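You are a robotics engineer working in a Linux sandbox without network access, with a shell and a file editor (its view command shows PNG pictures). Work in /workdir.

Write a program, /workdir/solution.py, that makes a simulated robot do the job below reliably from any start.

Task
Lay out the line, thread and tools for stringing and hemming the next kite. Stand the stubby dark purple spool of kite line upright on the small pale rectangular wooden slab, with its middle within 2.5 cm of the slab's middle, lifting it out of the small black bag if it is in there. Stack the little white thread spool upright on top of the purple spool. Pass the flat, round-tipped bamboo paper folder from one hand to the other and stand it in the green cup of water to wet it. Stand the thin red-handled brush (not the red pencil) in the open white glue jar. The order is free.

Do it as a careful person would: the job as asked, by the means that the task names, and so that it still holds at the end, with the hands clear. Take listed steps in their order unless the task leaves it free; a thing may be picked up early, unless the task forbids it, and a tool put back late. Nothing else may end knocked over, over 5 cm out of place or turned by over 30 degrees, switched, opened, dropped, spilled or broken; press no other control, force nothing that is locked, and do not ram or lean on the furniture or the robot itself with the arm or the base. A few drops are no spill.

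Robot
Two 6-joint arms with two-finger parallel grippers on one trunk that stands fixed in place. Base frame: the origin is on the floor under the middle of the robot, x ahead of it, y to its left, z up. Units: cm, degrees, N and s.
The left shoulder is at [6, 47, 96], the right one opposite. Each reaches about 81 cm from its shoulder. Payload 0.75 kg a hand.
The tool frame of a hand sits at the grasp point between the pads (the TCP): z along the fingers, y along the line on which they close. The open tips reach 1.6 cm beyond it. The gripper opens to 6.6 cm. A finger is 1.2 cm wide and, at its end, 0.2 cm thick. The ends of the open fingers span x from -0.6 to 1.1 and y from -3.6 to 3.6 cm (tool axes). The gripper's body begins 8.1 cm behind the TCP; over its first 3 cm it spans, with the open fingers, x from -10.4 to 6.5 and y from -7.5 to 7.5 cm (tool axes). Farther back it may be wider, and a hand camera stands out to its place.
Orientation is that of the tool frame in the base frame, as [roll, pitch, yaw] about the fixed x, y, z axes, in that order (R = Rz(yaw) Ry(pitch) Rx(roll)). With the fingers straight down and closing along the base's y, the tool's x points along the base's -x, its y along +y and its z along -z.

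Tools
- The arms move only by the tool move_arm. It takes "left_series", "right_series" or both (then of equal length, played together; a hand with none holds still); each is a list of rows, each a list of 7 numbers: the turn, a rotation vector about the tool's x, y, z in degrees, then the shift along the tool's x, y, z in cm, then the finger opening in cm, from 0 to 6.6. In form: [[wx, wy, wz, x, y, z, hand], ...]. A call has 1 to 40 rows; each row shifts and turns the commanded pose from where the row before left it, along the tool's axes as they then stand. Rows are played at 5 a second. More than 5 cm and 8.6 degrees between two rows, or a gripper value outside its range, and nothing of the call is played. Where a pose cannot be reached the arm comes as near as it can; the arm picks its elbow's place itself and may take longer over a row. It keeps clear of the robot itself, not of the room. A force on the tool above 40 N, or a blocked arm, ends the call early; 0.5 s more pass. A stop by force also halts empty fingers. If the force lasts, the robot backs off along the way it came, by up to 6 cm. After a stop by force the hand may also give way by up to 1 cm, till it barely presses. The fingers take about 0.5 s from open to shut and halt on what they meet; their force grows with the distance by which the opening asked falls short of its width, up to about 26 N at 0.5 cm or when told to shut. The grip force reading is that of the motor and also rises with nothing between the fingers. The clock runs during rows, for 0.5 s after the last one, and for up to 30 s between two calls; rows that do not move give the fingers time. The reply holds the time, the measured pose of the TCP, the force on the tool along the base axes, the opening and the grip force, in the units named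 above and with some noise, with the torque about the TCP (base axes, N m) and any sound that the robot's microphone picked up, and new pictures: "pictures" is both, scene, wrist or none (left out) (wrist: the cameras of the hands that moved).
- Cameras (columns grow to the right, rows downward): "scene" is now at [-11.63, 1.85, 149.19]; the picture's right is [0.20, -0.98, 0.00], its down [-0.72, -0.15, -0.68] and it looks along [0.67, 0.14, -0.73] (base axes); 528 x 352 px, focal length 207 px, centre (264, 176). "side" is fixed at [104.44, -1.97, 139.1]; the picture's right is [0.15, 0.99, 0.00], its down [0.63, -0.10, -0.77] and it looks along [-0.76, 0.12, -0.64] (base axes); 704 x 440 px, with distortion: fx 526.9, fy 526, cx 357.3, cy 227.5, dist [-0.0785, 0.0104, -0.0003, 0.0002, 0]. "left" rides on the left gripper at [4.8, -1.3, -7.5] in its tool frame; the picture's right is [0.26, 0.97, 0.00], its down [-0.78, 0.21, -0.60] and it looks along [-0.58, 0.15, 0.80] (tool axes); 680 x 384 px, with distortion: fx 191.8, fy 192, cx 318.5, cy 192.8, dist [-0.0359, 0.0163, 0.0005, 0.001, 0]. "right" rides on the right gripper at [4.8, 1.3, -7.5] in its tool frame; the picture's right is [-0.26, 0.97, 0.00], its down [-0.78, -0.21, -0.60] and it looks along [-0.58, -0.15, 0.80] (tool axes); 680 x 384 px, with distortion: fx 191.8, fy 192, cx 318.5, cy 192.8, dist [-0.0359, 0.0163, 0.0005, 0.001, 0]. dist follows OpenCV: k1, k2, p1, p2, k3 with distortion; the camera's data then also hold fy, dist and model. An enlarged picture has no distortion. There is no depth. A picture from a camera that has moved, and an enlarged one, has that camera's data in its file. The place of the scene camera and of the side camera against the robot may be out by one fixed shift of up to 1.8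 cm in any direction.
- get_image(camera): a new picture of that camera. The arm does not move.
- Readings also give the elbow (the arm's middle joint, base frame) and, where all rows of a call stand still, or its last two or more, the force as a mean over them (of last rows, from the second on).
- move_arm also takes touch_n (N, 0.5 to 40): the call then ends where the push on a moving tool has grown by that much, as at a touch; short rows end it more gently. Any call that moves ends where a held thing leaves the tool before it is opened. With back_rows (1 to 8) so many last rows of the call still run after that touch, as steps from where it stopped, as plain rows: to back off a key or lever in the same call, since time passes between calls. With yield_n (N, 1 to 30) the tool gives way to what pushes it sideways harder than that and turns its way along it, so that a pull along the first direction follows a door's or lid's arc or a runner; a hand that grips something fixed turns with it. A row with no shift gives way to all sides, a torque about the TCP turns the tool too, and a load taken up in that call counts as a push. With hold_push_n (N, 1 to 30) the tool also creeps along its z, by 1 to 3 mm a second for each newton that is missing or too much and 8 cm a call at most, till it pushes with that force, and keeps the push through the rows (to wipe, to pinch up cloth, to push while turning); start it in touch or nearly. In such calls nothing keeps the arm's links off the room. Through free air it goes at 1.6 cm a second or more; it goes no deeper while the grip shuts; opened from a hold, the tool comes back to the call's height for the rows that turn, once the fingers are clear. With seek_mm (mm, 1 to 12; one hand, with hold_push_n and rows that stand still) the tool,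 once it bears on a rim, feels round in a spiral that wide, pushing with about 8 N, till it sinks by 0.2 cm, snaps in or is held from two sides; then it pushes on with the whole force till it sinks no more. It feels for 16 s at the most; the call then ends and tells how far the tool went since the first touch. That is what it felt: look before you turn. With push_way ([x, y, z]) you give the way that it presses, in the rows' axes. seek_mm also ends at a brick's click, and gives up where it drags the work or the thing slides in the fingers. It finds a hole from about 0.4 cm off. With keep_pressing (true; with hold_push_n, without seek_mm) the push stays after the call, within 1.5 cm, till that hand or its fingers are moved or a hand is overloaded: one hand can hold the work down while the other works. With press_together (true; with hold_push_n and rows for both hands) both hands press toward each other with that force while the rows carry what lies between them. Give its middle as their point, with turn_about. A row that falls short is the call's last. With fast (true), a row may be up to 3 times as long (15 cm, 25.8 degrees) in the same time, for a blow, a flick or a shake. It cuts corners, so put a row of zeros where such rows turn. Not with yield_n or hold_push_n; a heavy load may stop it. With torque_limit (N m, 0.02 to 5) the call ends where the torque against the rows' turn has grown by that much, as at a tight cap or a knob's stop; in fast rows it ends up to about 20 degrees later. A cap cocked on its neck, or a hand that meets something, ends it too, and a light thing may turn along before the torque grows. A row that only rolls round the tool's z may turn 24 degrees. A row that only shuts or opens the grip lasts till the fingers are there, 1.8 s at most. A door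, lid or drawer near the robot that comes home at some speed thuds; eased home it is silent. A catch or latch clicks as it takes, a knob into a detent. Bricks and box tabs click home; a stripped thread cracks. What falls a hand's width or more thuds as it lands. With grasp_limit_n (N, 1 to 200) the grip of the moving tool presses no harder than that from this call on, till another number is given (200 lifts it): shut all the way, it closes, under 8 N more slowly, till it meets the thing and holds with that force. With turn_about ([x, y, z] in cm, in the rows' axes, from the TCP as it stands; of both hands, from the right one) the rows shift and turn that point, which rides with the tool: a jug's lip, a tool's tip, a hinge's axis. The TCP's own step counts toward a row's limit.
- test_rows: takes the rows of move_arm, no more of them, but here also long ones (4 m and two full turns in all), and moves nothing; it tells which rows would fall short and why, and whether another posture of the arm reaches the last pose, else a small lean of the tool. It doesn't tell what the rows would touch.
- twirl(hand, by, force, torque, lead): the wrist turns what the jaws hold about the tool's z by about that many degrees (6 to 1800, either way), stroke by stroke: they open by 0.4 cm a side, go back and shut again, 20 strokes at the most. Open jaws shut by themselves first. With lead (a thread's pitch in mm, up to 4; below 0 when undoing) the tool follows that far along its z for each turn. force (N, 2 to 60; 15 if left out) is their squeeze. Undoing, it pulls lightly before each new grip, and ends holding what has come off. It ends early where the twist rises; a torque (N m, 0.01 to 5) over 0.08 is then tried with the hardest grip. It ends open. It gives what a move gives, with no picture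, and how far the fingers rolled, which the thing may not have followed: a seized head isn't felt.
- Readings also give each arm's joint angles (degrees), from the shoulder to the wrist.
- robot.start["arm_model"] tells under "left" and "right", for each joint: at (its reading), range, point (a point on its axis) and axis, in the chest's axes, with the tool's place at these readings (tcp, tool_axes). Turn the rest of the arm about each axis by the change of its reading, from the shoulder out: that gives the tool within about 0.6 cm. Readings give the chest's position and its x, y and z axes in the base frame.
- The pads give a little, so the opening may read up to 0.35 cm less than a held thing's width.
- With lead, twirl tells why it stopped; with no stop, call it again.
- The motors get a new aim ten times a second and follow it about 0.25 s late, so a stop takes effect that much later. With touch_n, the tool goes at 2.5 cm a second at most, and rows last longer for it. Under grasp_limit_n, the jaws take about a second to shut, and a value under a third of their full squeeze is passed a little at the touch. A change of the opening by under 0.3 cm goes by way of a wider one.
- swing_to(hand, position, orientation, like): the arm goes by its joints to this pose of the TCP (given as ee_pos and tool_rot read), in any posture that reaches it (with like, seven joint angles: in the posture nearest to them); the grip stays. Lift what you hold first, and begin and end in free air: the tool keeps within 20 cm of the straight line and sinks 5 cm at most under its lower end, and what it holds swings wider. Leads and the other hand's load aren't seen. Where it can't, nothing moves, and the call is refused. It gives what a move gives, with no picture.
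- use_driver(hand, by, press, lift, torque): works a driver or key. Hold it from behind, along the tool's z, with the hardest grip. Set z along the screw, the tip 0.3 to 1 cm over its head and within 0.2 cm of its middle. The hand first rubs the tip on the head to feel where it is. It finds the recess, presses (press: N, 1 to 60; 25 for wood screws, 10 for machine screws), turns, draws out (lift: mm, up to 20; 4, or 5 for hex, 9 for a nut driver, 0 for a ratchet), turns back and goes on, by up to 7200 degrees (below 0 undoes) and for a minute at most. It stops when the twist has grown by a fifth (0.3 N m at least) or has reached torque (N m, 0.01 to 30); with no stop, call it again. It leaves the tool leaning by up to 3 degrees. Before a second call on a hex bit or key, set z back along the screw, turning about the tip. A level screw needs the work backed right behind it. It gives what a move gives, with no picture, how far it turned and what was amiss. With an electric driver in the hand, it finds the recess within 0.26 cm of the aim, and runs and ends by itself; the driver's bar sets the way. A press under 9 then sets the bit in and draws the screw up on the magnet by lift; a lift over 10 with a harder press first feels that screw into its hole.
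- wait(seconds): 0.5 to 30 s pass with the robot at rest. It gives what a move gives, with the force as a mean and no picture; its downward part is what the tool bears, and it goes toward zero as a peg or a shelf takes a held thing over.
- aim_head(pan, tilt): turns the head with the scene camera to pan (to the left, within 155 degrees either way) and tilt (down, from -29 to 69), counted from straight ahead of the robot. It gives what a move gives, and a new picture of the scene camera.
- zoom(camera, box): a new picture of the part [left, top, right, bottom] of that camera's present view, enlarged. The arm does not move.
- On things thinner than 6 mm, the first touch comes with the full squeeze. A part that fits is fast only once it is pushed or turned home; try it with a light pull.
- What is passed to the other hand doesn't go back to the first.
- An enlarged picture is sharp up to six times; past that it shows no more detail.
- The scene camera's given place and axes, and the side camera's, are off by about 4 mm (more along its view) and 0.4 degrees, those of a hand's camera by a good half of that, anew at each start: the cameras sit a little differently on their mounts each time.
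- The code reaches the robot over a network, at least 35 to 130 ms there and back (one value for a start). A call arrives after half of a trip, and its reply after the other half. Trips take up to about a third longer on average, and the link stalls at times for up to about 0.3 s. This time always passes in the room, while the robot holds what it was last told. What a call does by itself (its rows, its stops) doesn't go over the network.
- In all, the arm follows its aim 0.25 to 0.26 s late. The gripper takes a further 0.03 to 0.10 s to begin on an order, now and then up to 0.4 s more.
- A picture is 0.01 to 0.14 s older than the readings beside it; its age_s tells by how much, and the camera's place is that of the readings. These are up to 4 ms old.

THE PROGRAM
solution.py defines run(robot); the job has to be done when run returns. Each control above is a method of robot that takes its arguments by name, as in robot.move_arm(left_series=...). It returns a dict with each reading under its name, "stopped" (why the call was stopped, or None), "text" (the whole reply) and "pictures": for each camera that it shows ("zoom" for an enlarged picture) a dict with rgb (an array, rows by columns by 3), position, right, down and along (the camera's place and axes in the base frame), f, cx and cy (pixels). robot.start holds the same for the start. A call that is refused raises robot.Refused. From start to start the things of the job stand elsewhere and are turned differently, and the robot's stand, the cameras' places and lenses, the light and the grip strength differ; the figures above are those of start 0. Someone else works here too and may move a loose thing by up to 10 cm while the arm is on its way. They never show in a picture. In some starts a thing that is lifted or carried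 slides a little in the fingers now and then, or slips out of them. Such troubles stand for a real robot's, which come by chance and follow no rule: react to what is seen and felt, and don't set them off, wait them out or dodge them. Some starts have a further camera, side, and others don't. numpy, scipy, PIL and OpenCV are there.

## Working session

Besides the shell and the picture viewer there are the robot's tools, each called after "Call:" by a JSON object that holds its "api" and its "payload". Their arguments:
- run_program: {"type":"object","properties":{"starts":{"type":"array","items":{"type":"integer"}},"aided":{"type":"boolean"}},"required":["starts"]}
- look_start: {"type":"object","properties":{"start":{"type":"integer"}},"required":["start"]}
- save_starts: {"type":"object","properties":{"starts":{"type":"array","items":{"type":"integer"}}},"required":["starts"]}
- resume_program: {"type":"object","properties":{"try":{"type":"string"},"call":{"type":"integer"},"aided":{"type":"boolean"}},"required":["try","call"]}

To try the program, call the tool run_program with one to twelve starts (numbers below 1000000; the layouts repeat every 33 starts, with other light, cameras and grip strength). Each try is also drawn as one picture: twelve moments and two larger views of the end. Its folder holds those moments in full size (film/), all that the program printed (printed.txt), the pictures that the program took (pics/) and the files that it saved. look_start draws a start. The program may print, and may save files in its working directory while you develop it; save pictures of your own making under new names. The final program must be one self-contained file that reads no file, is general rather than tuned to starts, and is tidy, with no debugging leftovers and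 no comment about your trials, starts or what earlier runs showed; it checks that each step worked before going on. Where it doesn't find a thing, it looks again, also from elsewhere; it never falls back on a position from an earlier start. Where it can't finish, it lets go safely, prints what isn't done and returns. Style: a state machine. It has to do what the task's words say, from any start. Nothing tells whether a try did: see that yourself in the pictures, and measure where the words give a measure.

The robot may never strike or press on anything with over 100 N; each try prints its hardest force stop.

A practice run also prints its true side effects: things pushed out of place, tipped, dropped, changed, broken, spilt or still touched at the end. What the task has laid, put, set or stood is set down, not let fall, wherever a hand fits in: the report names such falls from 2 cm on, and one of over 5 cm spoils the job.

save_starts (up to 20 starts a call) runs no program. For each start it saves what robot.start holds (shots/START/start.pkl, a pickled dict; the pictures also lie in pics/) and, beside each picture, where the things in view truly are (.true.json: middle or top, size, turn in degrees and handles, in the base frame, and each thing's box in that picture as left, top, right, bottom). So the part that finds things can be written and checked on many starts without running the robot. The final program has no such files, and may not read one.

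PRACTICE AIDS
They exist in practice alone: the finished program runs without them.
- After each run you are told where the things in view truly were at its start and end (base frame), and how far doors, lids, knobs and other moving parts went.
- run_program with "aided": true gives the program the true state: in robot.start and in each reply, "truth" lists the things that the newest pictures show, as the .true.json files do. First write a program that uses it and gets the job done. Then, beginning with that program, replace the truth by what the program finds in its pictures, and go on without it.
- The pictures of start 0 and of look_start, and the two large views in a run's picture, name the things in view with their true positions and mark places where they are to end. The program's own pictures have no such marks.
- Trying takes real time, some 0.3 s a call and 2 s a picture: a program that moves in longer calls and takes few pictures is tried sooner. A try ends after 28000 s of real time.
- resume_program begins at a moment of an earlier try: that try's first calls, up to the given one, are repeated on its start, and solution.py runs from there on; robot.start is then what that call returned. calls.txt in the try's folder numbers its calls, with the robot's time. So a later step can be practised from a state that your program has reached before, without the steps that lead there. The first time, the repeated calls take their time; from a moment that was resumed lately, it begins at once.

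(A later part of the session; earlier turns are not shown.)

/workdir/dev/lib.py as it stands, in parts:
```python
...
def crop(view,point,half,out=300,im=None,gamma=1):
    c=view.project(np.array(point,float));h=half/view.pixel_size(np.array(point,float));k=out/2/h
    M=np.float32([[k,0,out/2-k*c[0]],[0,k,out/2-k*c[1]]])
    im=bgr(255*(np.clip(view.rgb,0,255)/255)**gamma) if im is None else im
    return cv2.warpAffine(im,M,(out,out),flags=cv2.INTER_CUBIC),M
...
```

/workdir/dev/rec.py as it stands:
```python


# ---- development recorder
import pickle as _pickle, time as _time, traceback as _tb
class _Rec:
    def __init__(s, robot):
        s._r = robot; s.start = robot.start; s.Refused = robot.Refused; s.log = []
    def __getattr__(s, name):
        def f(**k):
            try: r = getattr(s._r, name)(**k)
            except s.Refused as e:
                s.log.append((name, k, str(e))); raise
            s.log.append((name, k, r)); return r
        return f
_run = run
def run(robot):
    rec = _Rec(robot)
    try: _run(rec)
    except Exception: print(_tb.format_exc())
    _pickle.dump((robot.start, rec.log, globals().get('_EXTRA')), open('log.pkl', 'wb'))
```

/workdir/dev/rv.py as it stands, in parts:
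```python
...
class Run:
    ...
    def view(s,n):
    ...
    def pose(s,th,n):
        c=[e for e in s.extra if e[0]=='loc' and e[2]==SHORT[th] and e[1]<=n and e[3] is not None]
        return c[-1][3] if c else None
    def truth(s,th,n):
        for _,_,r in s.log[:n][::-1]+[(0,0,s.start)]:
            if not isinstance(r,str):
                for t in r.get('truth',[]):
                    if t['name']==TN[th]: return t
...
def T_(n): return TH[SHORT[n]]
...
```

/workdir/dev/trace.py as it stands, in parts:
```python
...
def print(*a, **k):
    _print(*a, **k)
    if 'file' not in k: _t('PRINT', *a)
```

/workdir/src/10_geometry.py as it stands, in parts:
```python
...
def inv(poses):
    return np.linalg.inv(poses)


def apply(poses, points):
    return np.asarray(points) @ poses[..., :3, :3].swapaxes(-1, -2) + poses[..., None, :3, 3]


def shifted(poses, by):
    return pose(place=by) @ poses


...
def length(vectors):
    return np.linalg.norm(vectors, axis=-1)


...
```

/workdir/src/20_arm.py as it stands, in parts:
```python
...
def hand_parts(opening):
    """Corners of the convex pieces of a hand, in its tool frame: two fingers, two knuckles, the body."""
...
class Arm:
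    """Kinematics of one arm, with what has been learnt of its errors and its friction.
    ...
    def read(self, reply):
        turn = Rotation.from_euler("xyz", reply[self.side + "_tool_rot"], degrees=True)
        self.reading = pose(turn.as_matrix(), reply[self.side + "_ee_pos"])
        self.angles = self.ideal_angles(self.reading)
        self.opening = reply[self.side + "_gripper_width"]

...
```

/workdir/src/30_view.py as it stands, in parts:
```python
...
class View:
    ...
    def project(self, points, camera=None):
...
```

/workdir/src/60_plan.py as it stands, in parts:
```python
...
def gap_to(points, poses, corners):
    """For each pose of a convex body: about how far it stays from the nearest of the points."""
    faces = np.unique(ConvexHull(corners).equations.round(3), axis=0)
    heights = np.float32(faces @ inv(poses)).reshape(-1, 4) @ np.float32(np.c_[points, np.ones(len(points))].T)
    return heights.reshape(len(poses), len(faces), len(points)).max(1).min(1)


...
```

Call:
{"api": "run_program", "payload": {"starts": [396,398,399,400,401,402,406], "aided": true}}

```text
start 396: the program ran to its end; ended at 287 s after 164 calls; force stops 0; side effects: none; picture: runs/029_start396/film.png
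truly, at the start (base frame, cm): line spool middle [58.4, -15.4, 73.8], turned -19.0 degrees; dye sample board middle [48.3, 2.1, 72.2], turned 12.0 degrees; thread spool middle [33.9, -7.1, 73.9], turned 176.0 degrees; bamboo paper folder middle [42.7, -18.9, 72.1], turned -135.0 degrees; rinse cup middle [43.4, 23.3, 76.1], turned 117.0 degrees; glue brush middle [33.6, 12.6, 72.1], turned -102.0 degrees; glue jar middle [57.7, 26.7, 76.4], turned 142.0 degrees
truly, at the end (base frame, cm): line spool middle [58.4, -15.4, 73.8], turned -19.0 degrees; dye sample board middle [48.3, 2.1, 72.2], turned 12.0 degrees; thread spool middle [33.9, -7.1, 73.9], turned 176.0 degrees; bamboo paper folder middle [42.7, -18.9, 72.1], turned -135.0 degrees; rinse cup middle [43.4, 23.3, 76.1], turned 116.0 degrees; glue brush middle [57.8, 24.8, 80.7], turned 96.0 degrees; glue jar middle [57.7, 26.7, 76.4], turned 142.0 degrees
drop cup [41.6, 14.7, 77.1] 37; drop glue jar [53.6, 30.0, 72.1] 57; drop glue jar [52.5, 33.5, 77.1] 77; drop glue jar [65.3, 26.1, 72.3] 98; drop cup [49.8, 23.6, 72.3] 117; All done.
purple [10.1, -17.5, 1.6] t0 bag [0.0, 0.0, 0.0] tries [1] 0

start 398: the program ran to its end; ended at 265 s after 154 calls; force stops 0; side effects: none; picture: runs/029_start398/film.png
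truly, at the start (base frame, cm): line spool middle [57.5, -20.0, 73.8], turned -80.0 degrees; dye sample board middle [41.8, -4.4, 72.2], turned 179.0 degrees; thread spool middle [31.9, 2.9, 73.9], turned 161.0 degrees; bamboo paper folder middle [42.2, -23.0, 72.1], turned -116.0 degrees; rinse cup middle [39.4, 27.7, 76.1], turned -119.0 degrees; glue brush middle [49.7, 8.5, 72.1], turned -17.0 degrees; glue jar middle [50.9, 26.1, 76.4], turned -173.0 degrees; paper offcut middle [53.5, -15.8, 72.0], its own corners [[49.9, -14.4, 71.8], [51.0, -17.0, 71.8], [54.4, -17.3, 72.1], [56.8, -14.5, 71.8]], 100% lying open; paper offcut middle [54.0, -8.7, 72.0], its own corners [[51.8, -4.8, 71.8], [52.8, -10.0, 72.2], [55.7, -13.0, 71.8], [54.9, -2.6, 71.8]], 100% lying open; small open bag middle [55.5, -22.8, 73.4]; paper offcut middle [57.3, -13.5, 72.0], its own corners [[55.2, -12.7, 71.9], [55.7, -13.7, 71.9], [59.5, -15.0, 71.8], [58.1, -12.8, 71.8]], 100% lying open; paper offcut middle [57.2, -5.3, 71.9], its own corners [[55.0, -2.3, 71.8], [51.9, -4.6, 71.8], [60.8, -8.6, 71.8], [60.5, -5.3, 71.8]], 100% lying open; paper offcut middle [59.7, -11.4, 72.0], its own corners [[59.2, -8.9, 71.8], [58.3, -13.0, 71.8], [60.8, -12.3, 72.0], [60.9, -10.3, 71.8]], 100% lying open; paper offcut middle [60.2, -2.0, 71.9], its own corners [[58.2, -0.7, 72.3], [58.5, -4.4, 71.9], [61.7, -5.5, 71.8], [61.8, 0.4, 71.8]], 100% lying open
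truly, at the end (base frame, cm): line spool middle [57.5, -20.0, 73.8], turned -80.0 degrees; dye sample board middle [41.8, -4.4, 72.2], turned 179.0 degrees; thread spool middle [31.9, 2.9, 73.9], turned 161.0 degrees; bamboo paper folder middle [42.2, -23.0, 72.1], turned -116.0 degrees; rinse cup middle [39.4, 27.7, 76.1], turned -119.0 degrees; glue brush middle [51.6, 24.4, 80.5], turned 116.0 degrees; glue jar middle [50.9, 26.1, 76.4], turned -173.0 degrees
drop glue jar [55.9, 32.4, 77.3] 37; drop cup [34.7, 28.0, 72.1] 57; drop glue jar [45.7, 34.5, 76.7] 77; drop glue jar [45.9, 27.9, 77.9] 97; drop glue jar [50.7, 18.4, 72.1] 117; All done.
purple [15.7, -15.6, 1.6] t0 bag [0.0, 0.0, 0.0] tries [1] 0

start 399: the program ran to its end; ended at 191 s after 120 calls; force stops 0; side effects: none; picture: runs/029_start399/film.png
truly, at the start (base frame, cm): line spool middle [49.2, -30.5, 73.8], turned 149.0 degrees; dye sample board middle [46.7, -9.9, 72.2], turned -158.0 degrees; thread spool middle [32.1, -13.9, 73.9], turned 67.0 degrees; bamboo paper folder middle [40.5, -28.3, 72.1], turned -77.0 degrees; rinse cup middle [44.3, 20.3, 76.1], turned 48.0 degrees; glue brush middle [38.2, 3.1, 72.1], turned -180.0 degrees; glue jar middle [55.8, 15.3, 76.4], turned 38.0 degrees; paper offcut middle [58.5, -20.8, 72.0], its own corners [[54.9, -19.4, 71.8], [56.0, -22.0, 71.8], [59.4, -22.3, 72.1], [61.8, -19.5, 71.8]], 100% lying open; small open bag middle [60.5, -27.8, 73.4]; paper offcut middle [59.0, -13.7, 72.0], its own corners [[56.8, -9.8, 71.8], [57.8, -15.0, 72.2], [60.7, -18.0, 71.8], [59.9, -7.6, 71.8]], 100% lying open; paper offcut middle [62.3, -18.5, 72.0], its own corners [[60.2, -17.7, 71.9], [60.7, -18.7, 71.9],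 [64.5, -20.0, 71.8], [63.1, -17.8, 71.8]], 100% lying open; paper offcut middle [62.2, -10.3, 71.9], its own corners [[60.0, -7.3, 71.8], [56.9, -9.6, 71.8], [65.8, -13.6, 71.8], [65.5, -10.3, 71.8]], 100% lying open; paper offcut middle [64.7, -16.4, 72.0], its own corners [[64.2, -13.9, 71.8], [63.3, -18.0, 71.8], [65.8, -17.3, 72.0], [65.9, -15.3, 71.8]], 100% lying open
truly, at the end (base frame, cm): line spool middle [49.2, -30.5, 73.8], turned 149.0 degrees; dye sample board middle [46.7, -9.9, 72.2], turned -158.0 degrees; thread spool middle [32.1, -13.9, 73.9], turned 67.0 degrees; bamboo paper folder middle [40.5, -28.3, 72.1], turned -77.0 degrees; rinse cup middle [44.3, 20.3, 76.1], turned 48.0 degrees; glue brush middle [0.3, 19.4, 5.1], turned 1.0 degrees; glue jar middle [55.8, 15.3, 76.4], turned 38.0 degrees
drop cup [41.2, 27.9, 77.3] 37; drop glue jar [49.1, 11.3, 72.1] 57; drop cup [0.3, 19.4, 5.1] 98; Not done: standing the brush in the glue jar
purple [2.5, -20.6, 1.6] t0 bag [0.0, 0.0, 0.0] tries [0] 0

start 400: the program ran to its end; ended at 246 s after 151 calls; force stops 0; side effects: none; picture: runs/029_start400/film.png
truly, at the start (base frame, cm): line spool middle [49.7, -28.9, 73.8], turned -5.0 degrees; dye sample board middle [38.4, -6.1, 72.2], turned 5.0 degrees; thread spool middle [25.5, -2.8, 73.9], turned -103.0 degrees; bamboo paper folder middle [37.1, -26.1, 72.1], turned 26.0 degrees; rinse cup middle [36.1, 32.6, 76.1], turned 75.0 degrees; glue brush middle [41.5, 6.9, 72.1], turned 176.0 degrees; glue jar middle [50.6, 17.6, 76.4], turned 22.0 degrees; paper offcut middle [53.5, -15.8, 72.0], its own corners [[49.9, -14.4, 71.8], [51.0, -17.0, 71.8], [54.4, -17.3, 72.1], [56.8, -14.5, 71.8]],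 100% lying open; paper offcut middle [54.0, -8.7, 72.0], its own corners [[51.8, -4.8, 71.8], [52.8, -10.0, 72.2], [55.7, -13.0, 71.8], [54.9, -2.6, 71.8]], 100% lying open
truly, at the end (base frame, cm): line spool middle [49.7, -28.9, 73.8], turned -5.0 degrees; dye sample board middle [38.4, -6.1, 72.2], turned 5.0 degrees; thread spool middle [25.5, -2.8, 73.9], turned -103.0 degrees; bamboo paper folder middle [37.1, -26.1, 72.1], turned 26.0 degrees; rinse cup middle [36.1, 32.6, 76.1], turned 75.0 degrees; glue brush middle [50.8, 15.7, 80.6], turned 103.0 degrees; glue jar middle [50.6, 17.6, 76.4], turned 22.0 degrees
drop glue jar [46.7, 29.6, 72.1] 38; drop glue jar [45.5, 18.9, 72.1] 57; drop glue jar [38.9, 22.7, 72.1] 76; drop cup [35.0, 22.6, 72.1] 95; drop glue jar [53.0, 23.9, 72.1] 114; All done.
purple [11.3, -22.8, 1.6] t0 bag [0.0, 0.0, 0.0] tries [1] 0

start 401: the program ran to its end; ended at 165 s after 98 calls; force stops 0; side effects: glue brush on the floor; glue brush was dropped, not set down; picture: runs/029_start401/film.png
truly, at the start (base frame, cm): line spool middle [43.7, -21.0, 73.8], turned 94.0 degrees; dye sample board middle [41.0, 0.0, 72.2], turned 175.0 degrees; thread spool middle [30.2, -11.9, 73.9], turned 165.0 degrees; bamboo paper folder middle [36.4, -17.7, 72.1], turned -99.0 degrees; rinse cup middle [38.8, 34.0, 76.1], turned 5.0 degrees; glue brush middle [30.0, 22.8, 72.1], turned 75.0 degrees; glue jar middle [50.6, 27.1, 76.4], turned -143.0 degrees; paper offcut middle [53.5, -10.8, 72.0], its own corners [[49.9, -9.4, 71.8], [51.0, -12.0, 71.8], [54.4, -12.3, 72.1], [56.8, -9.5, 71.8]], 100% lying open; small open bag middle [55.5, -17.8, 73.4]; paper offcut middle [54.0, -3.7, 72.0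], its own corners [[51.8, 0.2, 71.8], [52.8, -5.0, 72.2], [55.7, -8.0, 71.8], [54.9, 2.4, 71.8]], 100% lying open; paper offcut middle [57.3, -8.5, 72.0], its own corners [[55.2, -7.7, 71.9], [55.7, -8.7, 71.9], [59.5, -10.0, 71.8], [58.1, -7.8, 71.8]], 100% lying open; paper offcut middle [57.2, -0.3, 71.9], its own corners [[55.0, 2.7, 71.8], [51.9, 0.4, 71.8], [60.8, -3.6, 71.8], [60.5, -0.3, 71.8]], 100% lying open; paper offcut middle [59.7, -6.4, 72.0], its own corners [[59.2, -3.9, 71.8], [58.3, -8.0, 71.8], [60.8, -7.3, 72.0], [60.9, -5.3, 71.8]], 100% lying open; paper offcut middle [60.2, 3.0, 71.9], its own corners [[58.2, 4.3, 72.3], [58.5, 0.6, 71.9], [61.7, -0.5, 71.8], [61.8, 5.4, 71.8]], 100% lying open
truly, at the end (base frame, cm): line spool middle [43.7, -21.0, 73.8], turned 94.0 degrees; dye sample board middle [41.0, 0.0, 72.2], turned 175.0 degrees; thread spool middle [30.2, -11.9, 73.9], turned 165.0 degrees; bamboo paper folder middle [36.4, -17.7, 72.1], turned -99.0 degrees; rinse cup middle [38.8, 34.0, 76.1], turned 6.0 degrees; glue brush middle [12.8, 23.6, 0.3], turned -45.0 degrees; glue jar middle [50.6, 27.1, 76.4], turned -143.0 degrees
drop cup [25.9, 32.9, 72.1] 38; drop glue jar [46.3, 31.9, 72.1] 57; drop cup [12.8, 23.6, 0.3] 76; Not done: standing the brush in the glue jar
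purple [2.7, -21.0, 1.6] t0 bag [0.0, 0.0, 0.0] tries [0] 0

start 402: the program ran to its end; ended at 329 s after 191 calls; force stops 0; side effects: none; picture: runs/029_start402/film.png
truly, at the start (base frame, cm): line spool middle [57.5, -30.2, 73.8], turned -149.0 degrees; dye sample board middle [45.0, -7.1, 72.2], turned 140.0 degrees; thread spool middle [31.6, -16.6, 73.9], turned -9.0 degrees; bamboo paper folder middle [43.6, -26.8, 72.1], turned 156.0 degrees; rinse cup middle [38.8, 28.8, 76.1], turned -107.0 degrees; glue brush middle [41.8, 15.8, 72.1], turned -41.0 degrees; glue jar middle [65.3, 17.8, 76.4], turned -117.0 degrees
truly, at the end (base frame, cm): line spool middle [57.5, -30.2, 73.8], turned -149.0 degrees; dye sample board middle [45.0, -7.1, 72.2], turned 140.0 degrees; thread spool middle [31.6, -16.6, 73.9], turned -9.0 degrees; bamboo paper folder middle [43.6, -26.8, 72.1], turned 156.0 degrees; rinse cup middle [38.8, 28.8, 76.1], turned -107.0 degrees; glue brush middle [65.7, 15.5, 80.6], turned 97.0 degrees; glue jar middle [65.5, 17.3, 76.4], turned -119.0 degrees
drop glue jar [61.5, 25.4, 77.1] 37; drop glue jar [67.2, 21.4, 72.4] 57; drop glue jar [62.0, 22.3, 78.0] 96; drop cup [45.9, 24.6, 72.1] 119; drop glue jar [69.1, 20.8, 72.3] 144; All done.
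purple [12.5, -23.1, 1.6] t0 bag [0.0, 0.0, 0.0] tries [1] 0

start 406: the program ran to its end; ended at 300 s after 174 calls; force stops 0; side effects: none; picture: runs/029_start406/film.png
truly, at the start (base frame, cm): line spool middle [47.0, -22.6, 73.8], turned 80.0 degrees; dye sample board middle [40.7, -4.7, 72.2], turned 80.0 degrees; thread spool middle [26.4, -5.6, 73.9], turned 169.0 degrees; bamboo paper folder middle [37.1, -28.4, 72.1], turned 179.0 degrees; rinse cup middle [44.3, 18.3, 76.1], turned 13.0 degrees; glue brush middle [28.0, 15.3, 72.1], turned -116.0 degrees; glue jar middle [52.5, 7.6, 76.4], turned -16.0 degrees; small open bag middle [52.9, -23.4, 73.7]; paper offcut middle [54.0, -8.7, 72.0], its own corners [[51.8, -4.8, 71.8], [52.8, -10.0, 72.2], [55.7, -13.0, 71.8], [54.9, -2.6, 71.8]], 100% lying open; paper offcut middle [57.2, -5.3, 71.9], its own corners [[55.0, -2.3, 71.8], [51.9, -4.6, 71.8], [60.8, -8.6, 71.8], [60.5, -5.3, 71.8]], 100% lying open; paper offcut middle [53.5, -15.8, 72.0], its own corners [[49.9, -14.4, 71.8], [51.0, -17.0, 71.8], [54.4, -17.3, 72.1], [56.8, -14.5, 71.8]], 100% lying open; paper offcut middle [60.2, -2.0, 71.9], its own corners [[58.2, -0.7, 72.3], [58.5, -4.4, 71.9], [61.7, -5.5, 71.8], [61.8, 0.4, 71.8]], 100% lying open; paper offcut middle [57.3, -13.5, 72.0], its own corners [[55.2, -12.7, 71.9], [55.7, -13.7, 71.9], [59.5, -15.0, 71.8], [58.1, -12.8, 71.8]], 100% lying open; paper offcut middle [59.7, -11.4, 72.0], its own corners [[59.2, -8.9, 71.8], [58.3, -13.0, 71.8], [60.8, -12.3, 72.0], [60.9, -10.3, 71.8]], 100% lying open
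truly, at the end (base frame, cm): line spool middle [47.0, -22.6, 73.8], turned 80.0 degrees; dye sample board middle [40.7, -4.7, 72.2], turned 80.0 degrees; thread spool middle [26.4, -5.6, 73.9], turned 169.0 degrees; bamboo paper folder middle [37.1, -28.4, 72.1], turned 179.0 degrees; rinse cup middle [43.8, 17.8, 76.1], turned 15.0 degrees; glue brush middle [51.0, 7.7, 80.7], turned 0.0 degrees; glue jar middle [52.9, 7.6, 76.4], turned -15.0 degrees
drop glue jar [43.8, 6.5, 77.0] 37; drop glue jar [57.5, 9.6, 72.1] 57; drop cup [48.4, 26.1, 77.1] 86; drop cup [51.5, 27.8, 72.1] 106; drop glue jar [58.0, 5.4, 72.2] 128; All done.
purple [6.3, -17.9, 1.6] t0 bag [0.0, 0.0, 0.0] tries [1] 0
```

```bash
cd /workdir && grep -E "^ 9[3-8] " runs/029_start399/trace.txt | cut -c1-150; grep -E "^ 7[1-6] " runs/029_start401/trace.txt | cut -c1-150; grep -E "plan brush left [0-9].* cant -?1[0-9]" runs/029_*/trace.txt | cut -c1-120; grep -c "== SET_ASIDE" runs/029_*/trace.txt | tr '\n' ' '; cat > /tmp/t.py <<'E'
exec(open('/workdir/dev/rv.py').read())
for d in sorted(glob.glob('runs/029_*')):
    R=Run(d.split('/')[-1]);L=open(d+'/trace.txt').readlines()
    for k in ('cup','jar'):
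        c=np.array([R.truth(k,n)['centre'] for n in range(8,len(R.log))])
        for i in np.flatnonzero(length(np.diff(c,axis=0))>.15):
            print(R.name[-3:],k,c[i+1]-c[i],*[l[:110].strip()+' |' for l in L if int(l[:3]) in (i+8,i+9) and ('move' in l or 'grip' in l or '==' in l)])
E
python /tmp/t.py
```

```text
 93   move left 2 [52.92 40.92 73.50] tilt 8 cant 0 head -7 err [-0.06 -0.02  0.08] slack 21 
 94   grip left 0.58
 95   move left 1 [53.08 40.89 76.60] tilt 8 cant 0 head -8 err [-0.59  0.05 -0.46] slack 24 HELD [-0.32  0.14 -0.20] 0/5
 96   move left 3 [37.99 19.72 81.18] tilt 27 cant 0 head -179 err [ 0.10 -0.12  0.28] slack 15 HELD [-0.04  0.10 -0.18] 35/36
 97 SOUND heard: thud
 97   grip left 2.77
 98   move left 1 [34.78 19.66 87.54] tilt 27 cant 0 head -179 err [-0.20 -0.09  0.29] slack 24 
 98 PRINT drop cup [0.3, 19.4, 5.1] 98
 98 == SURVEY brush left cpu 20
 71   move left 2 [49.55 36.84 73.61] tilt 32 cant 0 head -114 err [0.04 0.01 0.05] slack 23 
 72   grip left 0.57
 73   move left 1 [49.70 36.79 76.68] tilt 32 cant 0 head -114 err [-0.36 -0.05 -0.58] slack 26 HELD [ 0.06  0.15 -0.17] 0/168
 74   move left 3 [34.06 33.62 81.37] tilt 2 cant 0 head -168 err [ 0.02  0.08 -0.00] slack 24 HELD [ 0.15  0.09 -0.24] 34/144
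 75 SOUND heard: thud
 75   grip left 2.75
 76   move left 1 [33.84 33.67 88.28] tilt 2 cant -0 head -168 err [-0.10 -0.02  0.16] slack 35 
 76 PRINT drop cup [12.8, 23.6, 0.3] 76
 76 == SURVEY brush left cpu 23
runs/029_start398/trace.txt:124   plan brush left 2.56 tilt 20 cant 12 head -12 hold 4.1
runs/029_start401/trace.txt: 45   plan brush left 3.03 tilt 14 cant 12 head -2 hold 4.1
runs/029_start406/trace.txt:144   plan brush left 3.10 tilt 41 cant -12 head 31 hold 7.9
runs/029_start396/trace.txt:0 runs/029_start398/trace.txt:0 runs/029_start399/trace.txt:1 runs/029_start400/trace.txt:0 runs/029_start401/trace.txt:0 runs/029_start402/trace.txt:0 runs/029_start406/trace.txt:0 402 jar [ 0.10 -0.50  0.00] 87   move left 1 [66.66 23.60 75.53] tilt 24 cant 0 head -47 err [0.11 0.01 0.02] slack 7 |
406 cup [-0.20 -0.20  0.00] 123   grip left 0.53 | 124   move left 1 [56.13 31.46 76.57] tilt 24 cant -0 head 53 err [-0.47  0.04 -0.81] slack 15 HELD [0.37 0.07 |
406 cup [-0.30 -0.30  0.00] 124   move left 1 [56.13 31.46 76.57] tilt 24 cant -0 head 53 err [-0.47  0.04 -0.81] slack 15 HELD [0.37 0.07 |
406 jar [ 0.10  0.20  0.00] 148   move right 1 [51.96  2.06 75.50] tilt 40 cant 0 head 21 err [ 0.01 -0.07 -0.13] slack 8 |
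406 jar [ 0.30 -0.10  0.00] 160   move right 1 [51.08  5.93 88.65] tilt 52 cant 11 head -77 err [-0.08 -0.03 -0.02] slack 17 HELD [-0.09 - | 161   grip right 2.74 |
```

```bash
cd /workdir && grep -E "^ 8[2-9] " runs/029_start402/trace.txt | grep -E "plan|move|brush|jar" | cut -c1-130;  grep -E "^14[3-9] " runs/029_start406/trace.txt | grep -E "plan|move|brush|jar"| cut -c1-130; cat > /tmp/t.py <<'E'
exec(open('/workdir/dev/rv.py').read())
ims=[]
for s,side,hs in ((402,'left',(85,88)),(406,'right',(146,149))):
  R=Run('029_start%d'%s);arm=Arm(R.start,side);jar=T_('jar');jp=R.pose('jar',hs[0])
  for h in hs:
    tool=R.view(h).pose@inv(arm.camera);o=R.log[h-2][2][side+'_gripper_width']
    st=shifted(tool,np.outer(np.arange(0,5.1,1)*(-1 if h==hs[0] else 1),Z))
    print(s,h,o,np.array([gap_to(apply(jp,jar.body),st,p).min() for p in hand_parts(o)]),np.array([gap_to(apply(jp,jar.corners),st,p).min() for p in hand_parts(o)]))
    v=R.view(h+1)
    im,M=crop(v,jp[:3,3]+[1,0,5],13,380,gamma=.7)
    for p in hand_parts(o)[:5]:
        q=np.int32(np.c_[v.project(apply(tool,p)),np.ones(len(p))]@M.T)
        cv2.polylines(im,[cv2.convexHull(q)],True,(0,255,0),1,cv2.LINE_AA)
    ims.append(im)
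cv2.imwrite('/tmp/a.png',np.hstack(ims))
E
python /tmp/t.py; grep -A9 "^def filled" src/10_geometry.py
```

```text
 83   loc brush True 0.45 [65.01 25.28 72.15] ax[ 0.67 -0.74  0.00] d2.95
 83 == CHOOSE brush left cpu 27
 83   plan brush left 4.99 tilt 24 cant 0 head -48 hold 2.2
 83   plan brush right inf 
 83 == PICK brush left cpu 27
 84   move left 3 [66.48 23.67 80.61] tilt 24 cant 0 head -48 err [ 0.04  0.07 -0.26] slack 12 
 86   loc brush True 0.49 [65.16 25.18 72.15] ax[ 0.69 -0.73  0.00] d0.18
 87   move left 1 [66.66 23.60 75.53] tilt 24 cant 0 head -47 err [0.11 0.01 0.02] slack 7 
 89   loc glue jar True 0.64 [66.06 18.15 76.40] ax[0.00 0.00 1.00] d0.47
 89   loc brush True 0.50 [64.95 25.35 72.15] ax[ 0.69 -0.73  0.00] d0.27
143   move right 1 [ 54.00 -18.00  94.00] tilt 5 cant 0 head 60 err [-0.01 -0.09 -0.14] slack 29 
144   loc brush True 0.72 [59.11  5.19 72.15] ax[-0.93 -0.36  0.00] d10.80
144 == CHOOSE brush left cpu 47
144   plan brush left 3.10 tilt 41 cant -12 head 31 hold 7.9
144   plan brush right 2.58 tilt 40 cant 0 head 21 hold 7.8
144 == PICK brush right cpu 47
145   move right 2 [51.83  2.36 80.57] tilt 40 cant 0 head 21 err [-0.15 -0.14 -0.29] slack 13 
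147   loc brush True 0.61 [59.24  4.87 72.15] ax[-0.93 -0.36  0.00] d0.34
148   move right 1 [51.96  2.06 75.50] tilt 40 cant 0 head 21 err [ 0.01 -0.07 -0.13] slack 8 
402 85 2.27 [ 0.06  2.17  0.45  2.75  2.32  2.32  5.82] [-0.12  1.92  0.01  2.77  2.32  2.32  5.82]
402 88 2.26 [-0.16  2.11  0.26  2.82  2.38  2.38  5.88] [-0.22  2.01  0.07  2.72  2.38  2.38  5.88]
406 146 2.28 [ 1.92  0.63  3.96  1.48  3.89  3.89  7.39] [ 1.87  0.42  3.75  1.51  3.84  3.84  7.34]
406 149 2.28 [ 2.25  0.79  3.93  1.54  3.95  3.95  7.45] [ 2.12  0.58  3.81  1.48  3.90  3.90  7.40]
def filled(corners, spacing=1.5):
    """Points about this far apart throughout a convex body, its edges included."""
    corners = corners[::len(corners) // 40 + 1]
    a, b = np.triu_indices(len(corners))
    points = np.linspace(corners[a], corners[b], 24).reshape(-1, 3)
    points = points[np.argsort(-length(points - corners.mean(0)))]
    return points[np.unique(np.floor(points / spacing), axis=0, return_index=True)[1]]


def hand_turn(heading, tilt):
```

View /tmp/a.png

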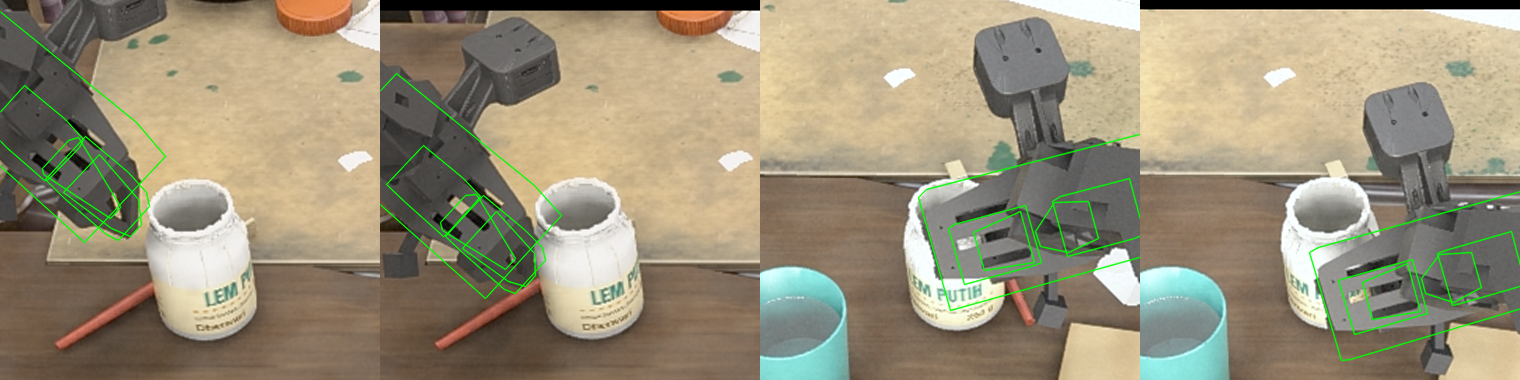

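```bash
cd /workdir && ls src keep dev && wc -l src/* && cat build.sh
```

```text
dev:
ds
ds.py
exp_bag.py
exp_data.py
exp_drop.py
exp_resume.py
exp_rim.py
exp_swivel.py
exp_touch.py
kin.py
lib.py
mont.py
quiet.py
rec.py
reg.py
rv.py
scores.py
show.py
slide.py
sub.py
summ.py
summ.txt
t1.py
t2.py
t3.py
t4.py
t5.py
t6.py
t7.py
t8.py
tfalse.py
tfind.py
tlean.py
tnear.py
tplan.py
trace.py
trefit.py
tsurvey.py
tswivel.py
vis.py

keep:
final_020.py
src_012
src_019
src_020

src:
10_geometry.py
20_arm.py
30_view.py
40_rig.py
50_things.py
60_plan.py
70_job.py
  122 src/10_geometry.py
  159 src/20_arm.py
  277 src/30_view.py
  166 src/40_rig.py
  364 src/50_things.py
  209 src/60_plan.py
  415 src/70_job.py
 1712 total
#!/bin/sh
# build.sh [final | experiment file]
cd /workdir
if [ "$1" = final ]; then cat src/*.py > solution.py; else cat src/*.py dev/trace.py $@ dev/rec.py > solution.py; fi
python3 -m py_compile solution.py && rm -rf __pycache__ && wc -l solution.py
```

```bash
cd /workdir && cat src/60_plan.py
```

```text
# ---------------------------------------------------------------- planning

HOVER = 7.0  # how far above a grip the hand stops to look
RETREAT = 7.0  # how far a hand draws back from what it has let go


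def gap_to(points, poses, corners):
    """For each pose of a convex body: about how far it stays from the nearest of the points."""
    faces = np.unique(ConvexHull(corners).equations.round(3), axis=0)
    heights = np.float32(faces @ inv(poses)).reshape(-1, 4) @ np.float32(np.c_[points, np.ones(len(points))].T)
    return heights.reshape(len(poses), len(faces), len(points)).max(1).min(1)


def room_for(corners, poses, obstacles):
    """The same, with the table as a further obstacle."""
    return np.minimum(gap_to(obstacles, poses, corners), apply(poses, corners)[..., 2].min(-1) - TABLE)


def hand_room(poses, opening, obstacles):
    """The room around a hand. Only its fingers may come near things and down to the table."""
    parts = hand_parts(opening)
    return np.min([gap_to(obstacles, poses, part) for part in parts[:2]]
                  + [room_for(part, poses, obstacles) - 0.5 for part in parts[2:]], 0)


def effort(arm, poses, ways, opening, obstacles):
    """A cost for each tool pose, with its ways in and out; infinite where it can't be taken."""
    stations = [poses] + [shifted(poses, way) for way in ways]
    slack = np.min([arm.slack(station) for station in stations], 0)
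    cost, fit = np.full(len(poses), np.inf), slack > 1.5
    room = np.min([hand_room(station[fit], opening, obstacles) for station in stations], 0)
    tilt = np.arccos(np.clip(-poses[fit, 2, 2], -1, 1))
    cost[fit] = np.where(room > 0.1, 6 / (slack[fit] + 3) + 0.5 / (np.abs(room) + 0.3) + 0.4 * tilt ** 2, np.inf)
    return cost


@dataclass
class Places:
    """Poses to which a thing may be brought, the ways back from them, and their own costs."""

    poses: np.ndarray
    ways: np.ndarray
    costs: np.ndarray


@dataclass
class Choice:
    """A tool pose, or a thing's pose with the way back from it, and what it costs."""

    cost: float = np.inf
    pose: np.ndarray = None
    way: np.ndarray = None

    def __bool__(self):
        return bool(np.isfinite(self.cost))


class Planner:
    """Chooses grips, places and ways that are within reach and clear of everything else."""

    # The second hand takes the folder's square end, in line with it and by its flat faces.
    END_GRIPS = pose(about(Z, [90 * DEG, -90 * DEG]) @ about(X, 180 * DEG), 5.75 * Z) @ pose(place=-PAD_MIDDLE * X)

    def __init__(self, bench):
        self.bench = bench
        self.snagged = []  # the lines on which the jaws closed when the bag came along

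    def pick_opening(self, thing):
        return thing.width + (0.8 if self.bench.bag.touches(thing) else 1.7)

    def hover_opening(self, thing, hover):
        """Wide open fingers leave the camera the best view, where there is room for them."""
        room = hand_room(shifted(hover, [0 * Z, -2 * Z]), OPEN, self.bench.obstacles(thing, False))
        return OPEN if room.min() > 1 else self.pick_opening(thing)

    @staticmethod
    def release_opening(thing):
        return min(OPEN, thing.width + 2.2)

    @staticmethod
    def way_out(thing, tools):
        """A stick is left by drawing straight back, a spool by rising."""
        return -RETREAT * tools[..., :3, 2] if thing.is_stick else RETREAT * Z

    def grips(self, arm, thing, holds):
        """Tool poses that take a thing at these places along its axis, and their costs."""
        headings = circle(15) if thing.stands and not thing.is_stick else bearing(thing.pose[:3, 2]) + circle(180)
        cants = np.radians([0, -12, 12] if thing.is_stick else [0])  # to lean sideways, off a vessel
        heading, tilt, cant, hold = combinations(headings, np.arange(-40, 57, 8) * DEG, cants, holds)
        turns = rot(level(heading) * cant[:, None]) @ hand_turn(heading, tilt)
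        points = apply(thing.pose, np.outer(hold, Z))
        bag, by_bag = self.bench.bag, self.bench.bag.touches(thing)
        under = np.minimum(0.6 if by_bag else 1.3, points[:, 2] - self.bench.support(points, thing.width / 2 + 0.8))
        under -= 0.55 * np.abs(np.sin(tilt)) + thing.width / 2 * np.abs(np.sin(cant))
        pads = PAD_MIDDLE * X + np.outer(FINGERTIP - under / np.cos(tilt), Z)
        poses = pose(turns, points) @ pose(place=-pads)
        ways = [HOVER / 2 * Z, HOVER * Z]
        costs = effort(arm, poses, ways, self.pick_opening(thing), self.bench.obstacles(thing, not by_bag))
        costs += (0.2 if thing.is_stick else 1.2) * tilt ** 2 + 4 * np.abs(cant) + 0.05 * np.abs(hold - holds[0])
        if by_bag:
            side = -1 if bag.holds(thing) else 1  # both fingers belong on the spool's side of the wall
            for finger in (-1, 1):
                costs += 1.5 * np.exp(-0.5 * side * bag.gap(points + finger * turns[..., 1] * thing.half[0]))
            costs += 0.6 * np.maximum(turns[:, 0, 0], 0)  # so that the hand's motor doesn't hide the bag
            costs[(np.abs(tilt) > 25 * DEG) & (bag.holds(thing) and not thing.stands)] = np.inf
            for jaws in self.snagged:
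                costs += 1.5 * (turns[..., 1] @ jaws) ** 8
        return poses, costs

    def poking(self, arm, tips, headings, opening, ways, ignored=None):
        """The best tool pose that brings the fingertips to a point by the bag, and on by these ways."""
        heading, veer, tilt = combinations(headings, np.arange(-30, 31, 15) * DEG, np.arange(-40, 41, 10) * DEG)
        poses = pose(hand_turn(heading + veer, tilt), tips) @ pose(place=[-PAD_MIDDLE, 0, -FINGERTIP])
        costs = effort(arm, poses, ways, opening, self.bench.obstacles(ignored, False)) + 3 * veer ** 2 + 2 * tilt ** 2
        return Choice(costs.min(), poses[costs.argmin()])

    def goals(self, thing, target):
        """Where a thing may end: a stick slightly aslant in its vessel, a spool upright on top."""
        if thing.is_stick:
            toward, lean, spin = combinations(circle(30), [11 * DEG, 19 * DEG], circle(30))
            turns = about(Z, toward) @ about(Y, lean) @ about(Z, spin + toward / 2)
            poses = thing.sunk(target, turns, np.full(len(turns), target.half[0] - 2.05), 0.75)
            to_mouth = target.top - apply(poses, [-thing.half[2] * Z])[:, 0]
            return Places(poses, 1.3 * to_mouth, 2 * (lean - 11 * DEG))
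        yaw, flip = combinations(circle(15), circle(180))
        poses = pose(about(Z, yaw) @ about(X, flip), target.top + Z * (thing.half[2] + 0.05))
        return Places(poses, np.tile(3 * Z, (len(poses), 1)), np.zeros(len(poses)))

    def spare_places(self, arm, thing):
        """Free places on the table, from which a lying thing is easy to stand up."""
        points, obstacles = self.bench.rig.table.roomy, self.bench.obstacles(thing)
        index, veer, spin = combinations(np.arange(0, len(points), len(points) // 40 + 1), circle(45), circle(180))
        reach = points[index] - arm.shoulder
        upright = thing.stands and not thing.is_stick
        turns = about(Z, veer) @ about(X, spin) if upright else lying(bearing(-reach) + veer) @ about(Z, spin)
        poses = pose(turns, points[index] + Z * (thing.half[2 if upright else 0] + 0.1))
        room = gap_to(obstacles, poses, lattice(*np.outer(thing.half, [-1, 1])))
        costs = np.abs(length(reach[:, :2]) - 52) / 8 + (0 if upright else 3 * (1 - np.cos(veer)))
        return Places(poses, np.tile(4 * Z, (len(poses), 1)), np.where(room > 2.5, costs, np.inf))

    def meetings(self, giver, taker):
        """Where the folder may be held out for the other hand to take it."""
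        folder, obstacles = self.bench.folder, self.bench.obstacles(self.bench.folder)
        x, y, z, veer, slope, spin = combinations([-5, 2, 9], [-12, -3, 6], [9, 13, 19], [-25 * DEG, 0, 25 * DEG],
                                                  [35 * DEG, 50 * DEG], circle(180))
        turns = about(Z, bearing(taker.shoulder - giver.shoulder) + veer) @ about(Y, 90 * DEG - slope) @ about(Z, spin)
        poses = pose(turns, np.c_[self.bench.rig.table.roomy[:, 0].min() + 12 + x, y, TABLE + z])
        costs = np.min([self.taking_effort(taker, poses @ grip) for grip in self.END_GRIPS], 0) + 0.05 * z
        room = room_for(lattice(*np.outer(folder.half, [-1, 1])), poses, obstacles)
        standing = np.array([thing.place for thing in self.bench.things[1:] if thing.seen and thing.stands])
        costs += 3 / (length((poses[:, None, :3, 3] - standing)[..., :2]).min(1) + 1)
        return Places(poses, np.zeros((len(poses), 3)), np.where(room > 2, costs, np.inf))

    def taking_effort(self, taker, tools):
        return effort(taker, tools, [-RETREAT * tools[:, :3, 2]], OPEN, self.bench.obstacles(self.bench.folder))

    def room_between_hands(self, tool):
        """How far a hand that holds the folder so, in its frame, stays from the taking hand."""
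        points = np.vstack([filled(part, 2) for part in hand_parts(self.release_opening(self.bench.folder))])
        return np.min([gap_to(points, inv(tool) @ grip, part) for grip in self.END_GRIPS for part in hand_parts(4)], 0)

    def placing(self, arm, thing, grip, places):
        """The best of the places for a thing that sits in the tool frame at `grip`."""
        usable = np.flatnonzero(np.isfinite(places.costs))
        tools, ways = places.poses[usable] @ inv(grip), places.ways[usable]
        if not len(usable):
            return Choice()
        costs = places.costs[usable] + effort(arm, tools, [ways, self.way_out(thing, tools)],
                                              self.release_opening(thing), self.bench.obstacles(thing))
        sight = unit(tools[:, :3, 3] - self.bench.rig.head["position"])
        costs += 2.5 * np.maximum((tools[:, :3, 2] * sight)[:, :2].sum(1), 0) ** 2  # such a hand blocks the view
        if thing.is_stick:  # seen edge on, a swivel between the fingers would not show
            costs += 0.4 * (np.abs((tools[:, :3, 1] * sight).sum(1)) < 0.35)
        return Choice(costs.min(), places.poses[usable][costs.argmin()], ways[costs.argmin()])

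    def picking(self, arm, thing, holds, places, to_pass=False):
        """The best grip by which a thing can be both taken and brought to one of the places."""
        poses, costs = self.grips(arm, thing, holds)
        if to_pass:
            room = self.room_between_hands(inv(thing.pose) @ poses)
            costs += np.where(room > 1.5, 2 / np.maximum(room, 1.5), np.inf)
        best = Choice()
        for i in np.argsort(costs):
            if costs[i] + places.costs.min() + 0.4 >= best.cost:
                break
            cost = costs[i] + self.placing(arm, thing, inv(poses[i]) @ thing.pose, places).cost
            if cost < best.cost:
                best = Choice(cost, poses[i])
        return best

    def way(self, arm, target, opening, load=None, grip=None):
        """Stops on the lowest way to a target that keeps the hand and its load well clear."""
        obstacles, start, ways = self.bench.obstacles(load), arm.pose, []
        for height in np.arange(min(start[2, 3], target[2, 3]), max(start[2, 3], target[2, 3], 98) + 6, 3):
            stops = [shifted(end, Z * (height - end[2, 3])) for end in (start, target) if end[2, 3] < height] + [target]
            poses = route(arm, stops)
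            room = hand_room(poses, opening, obstacles)
            room = np.minimum(room, poses[:, 2, 3] - FINGERTIP - TABLE)
            if load:
                room = np.minimum(room, room_for(lattice(*np.outer(load.half, [-1, 1])), poses @ grip, obstacles))
            from_ends = np.minimum(*[length((poses - end)[:, :2, 3]) + length((poses - end)[:, :3, :3]).sum(1) * 4
                                     for end in (start, target)])
            lack = np.max(np.minimum(2.5, min(room[0], room[-1]) - 0.3 + from_ends) - room)
            ways.append((max(lack, 0) + 0.3 * max(0, -arm.slack(poses).min()), stops))
            if ways[-1][0] == 0:
                break
        return min(ways, key=lambda entry: entry[0])[1]
```

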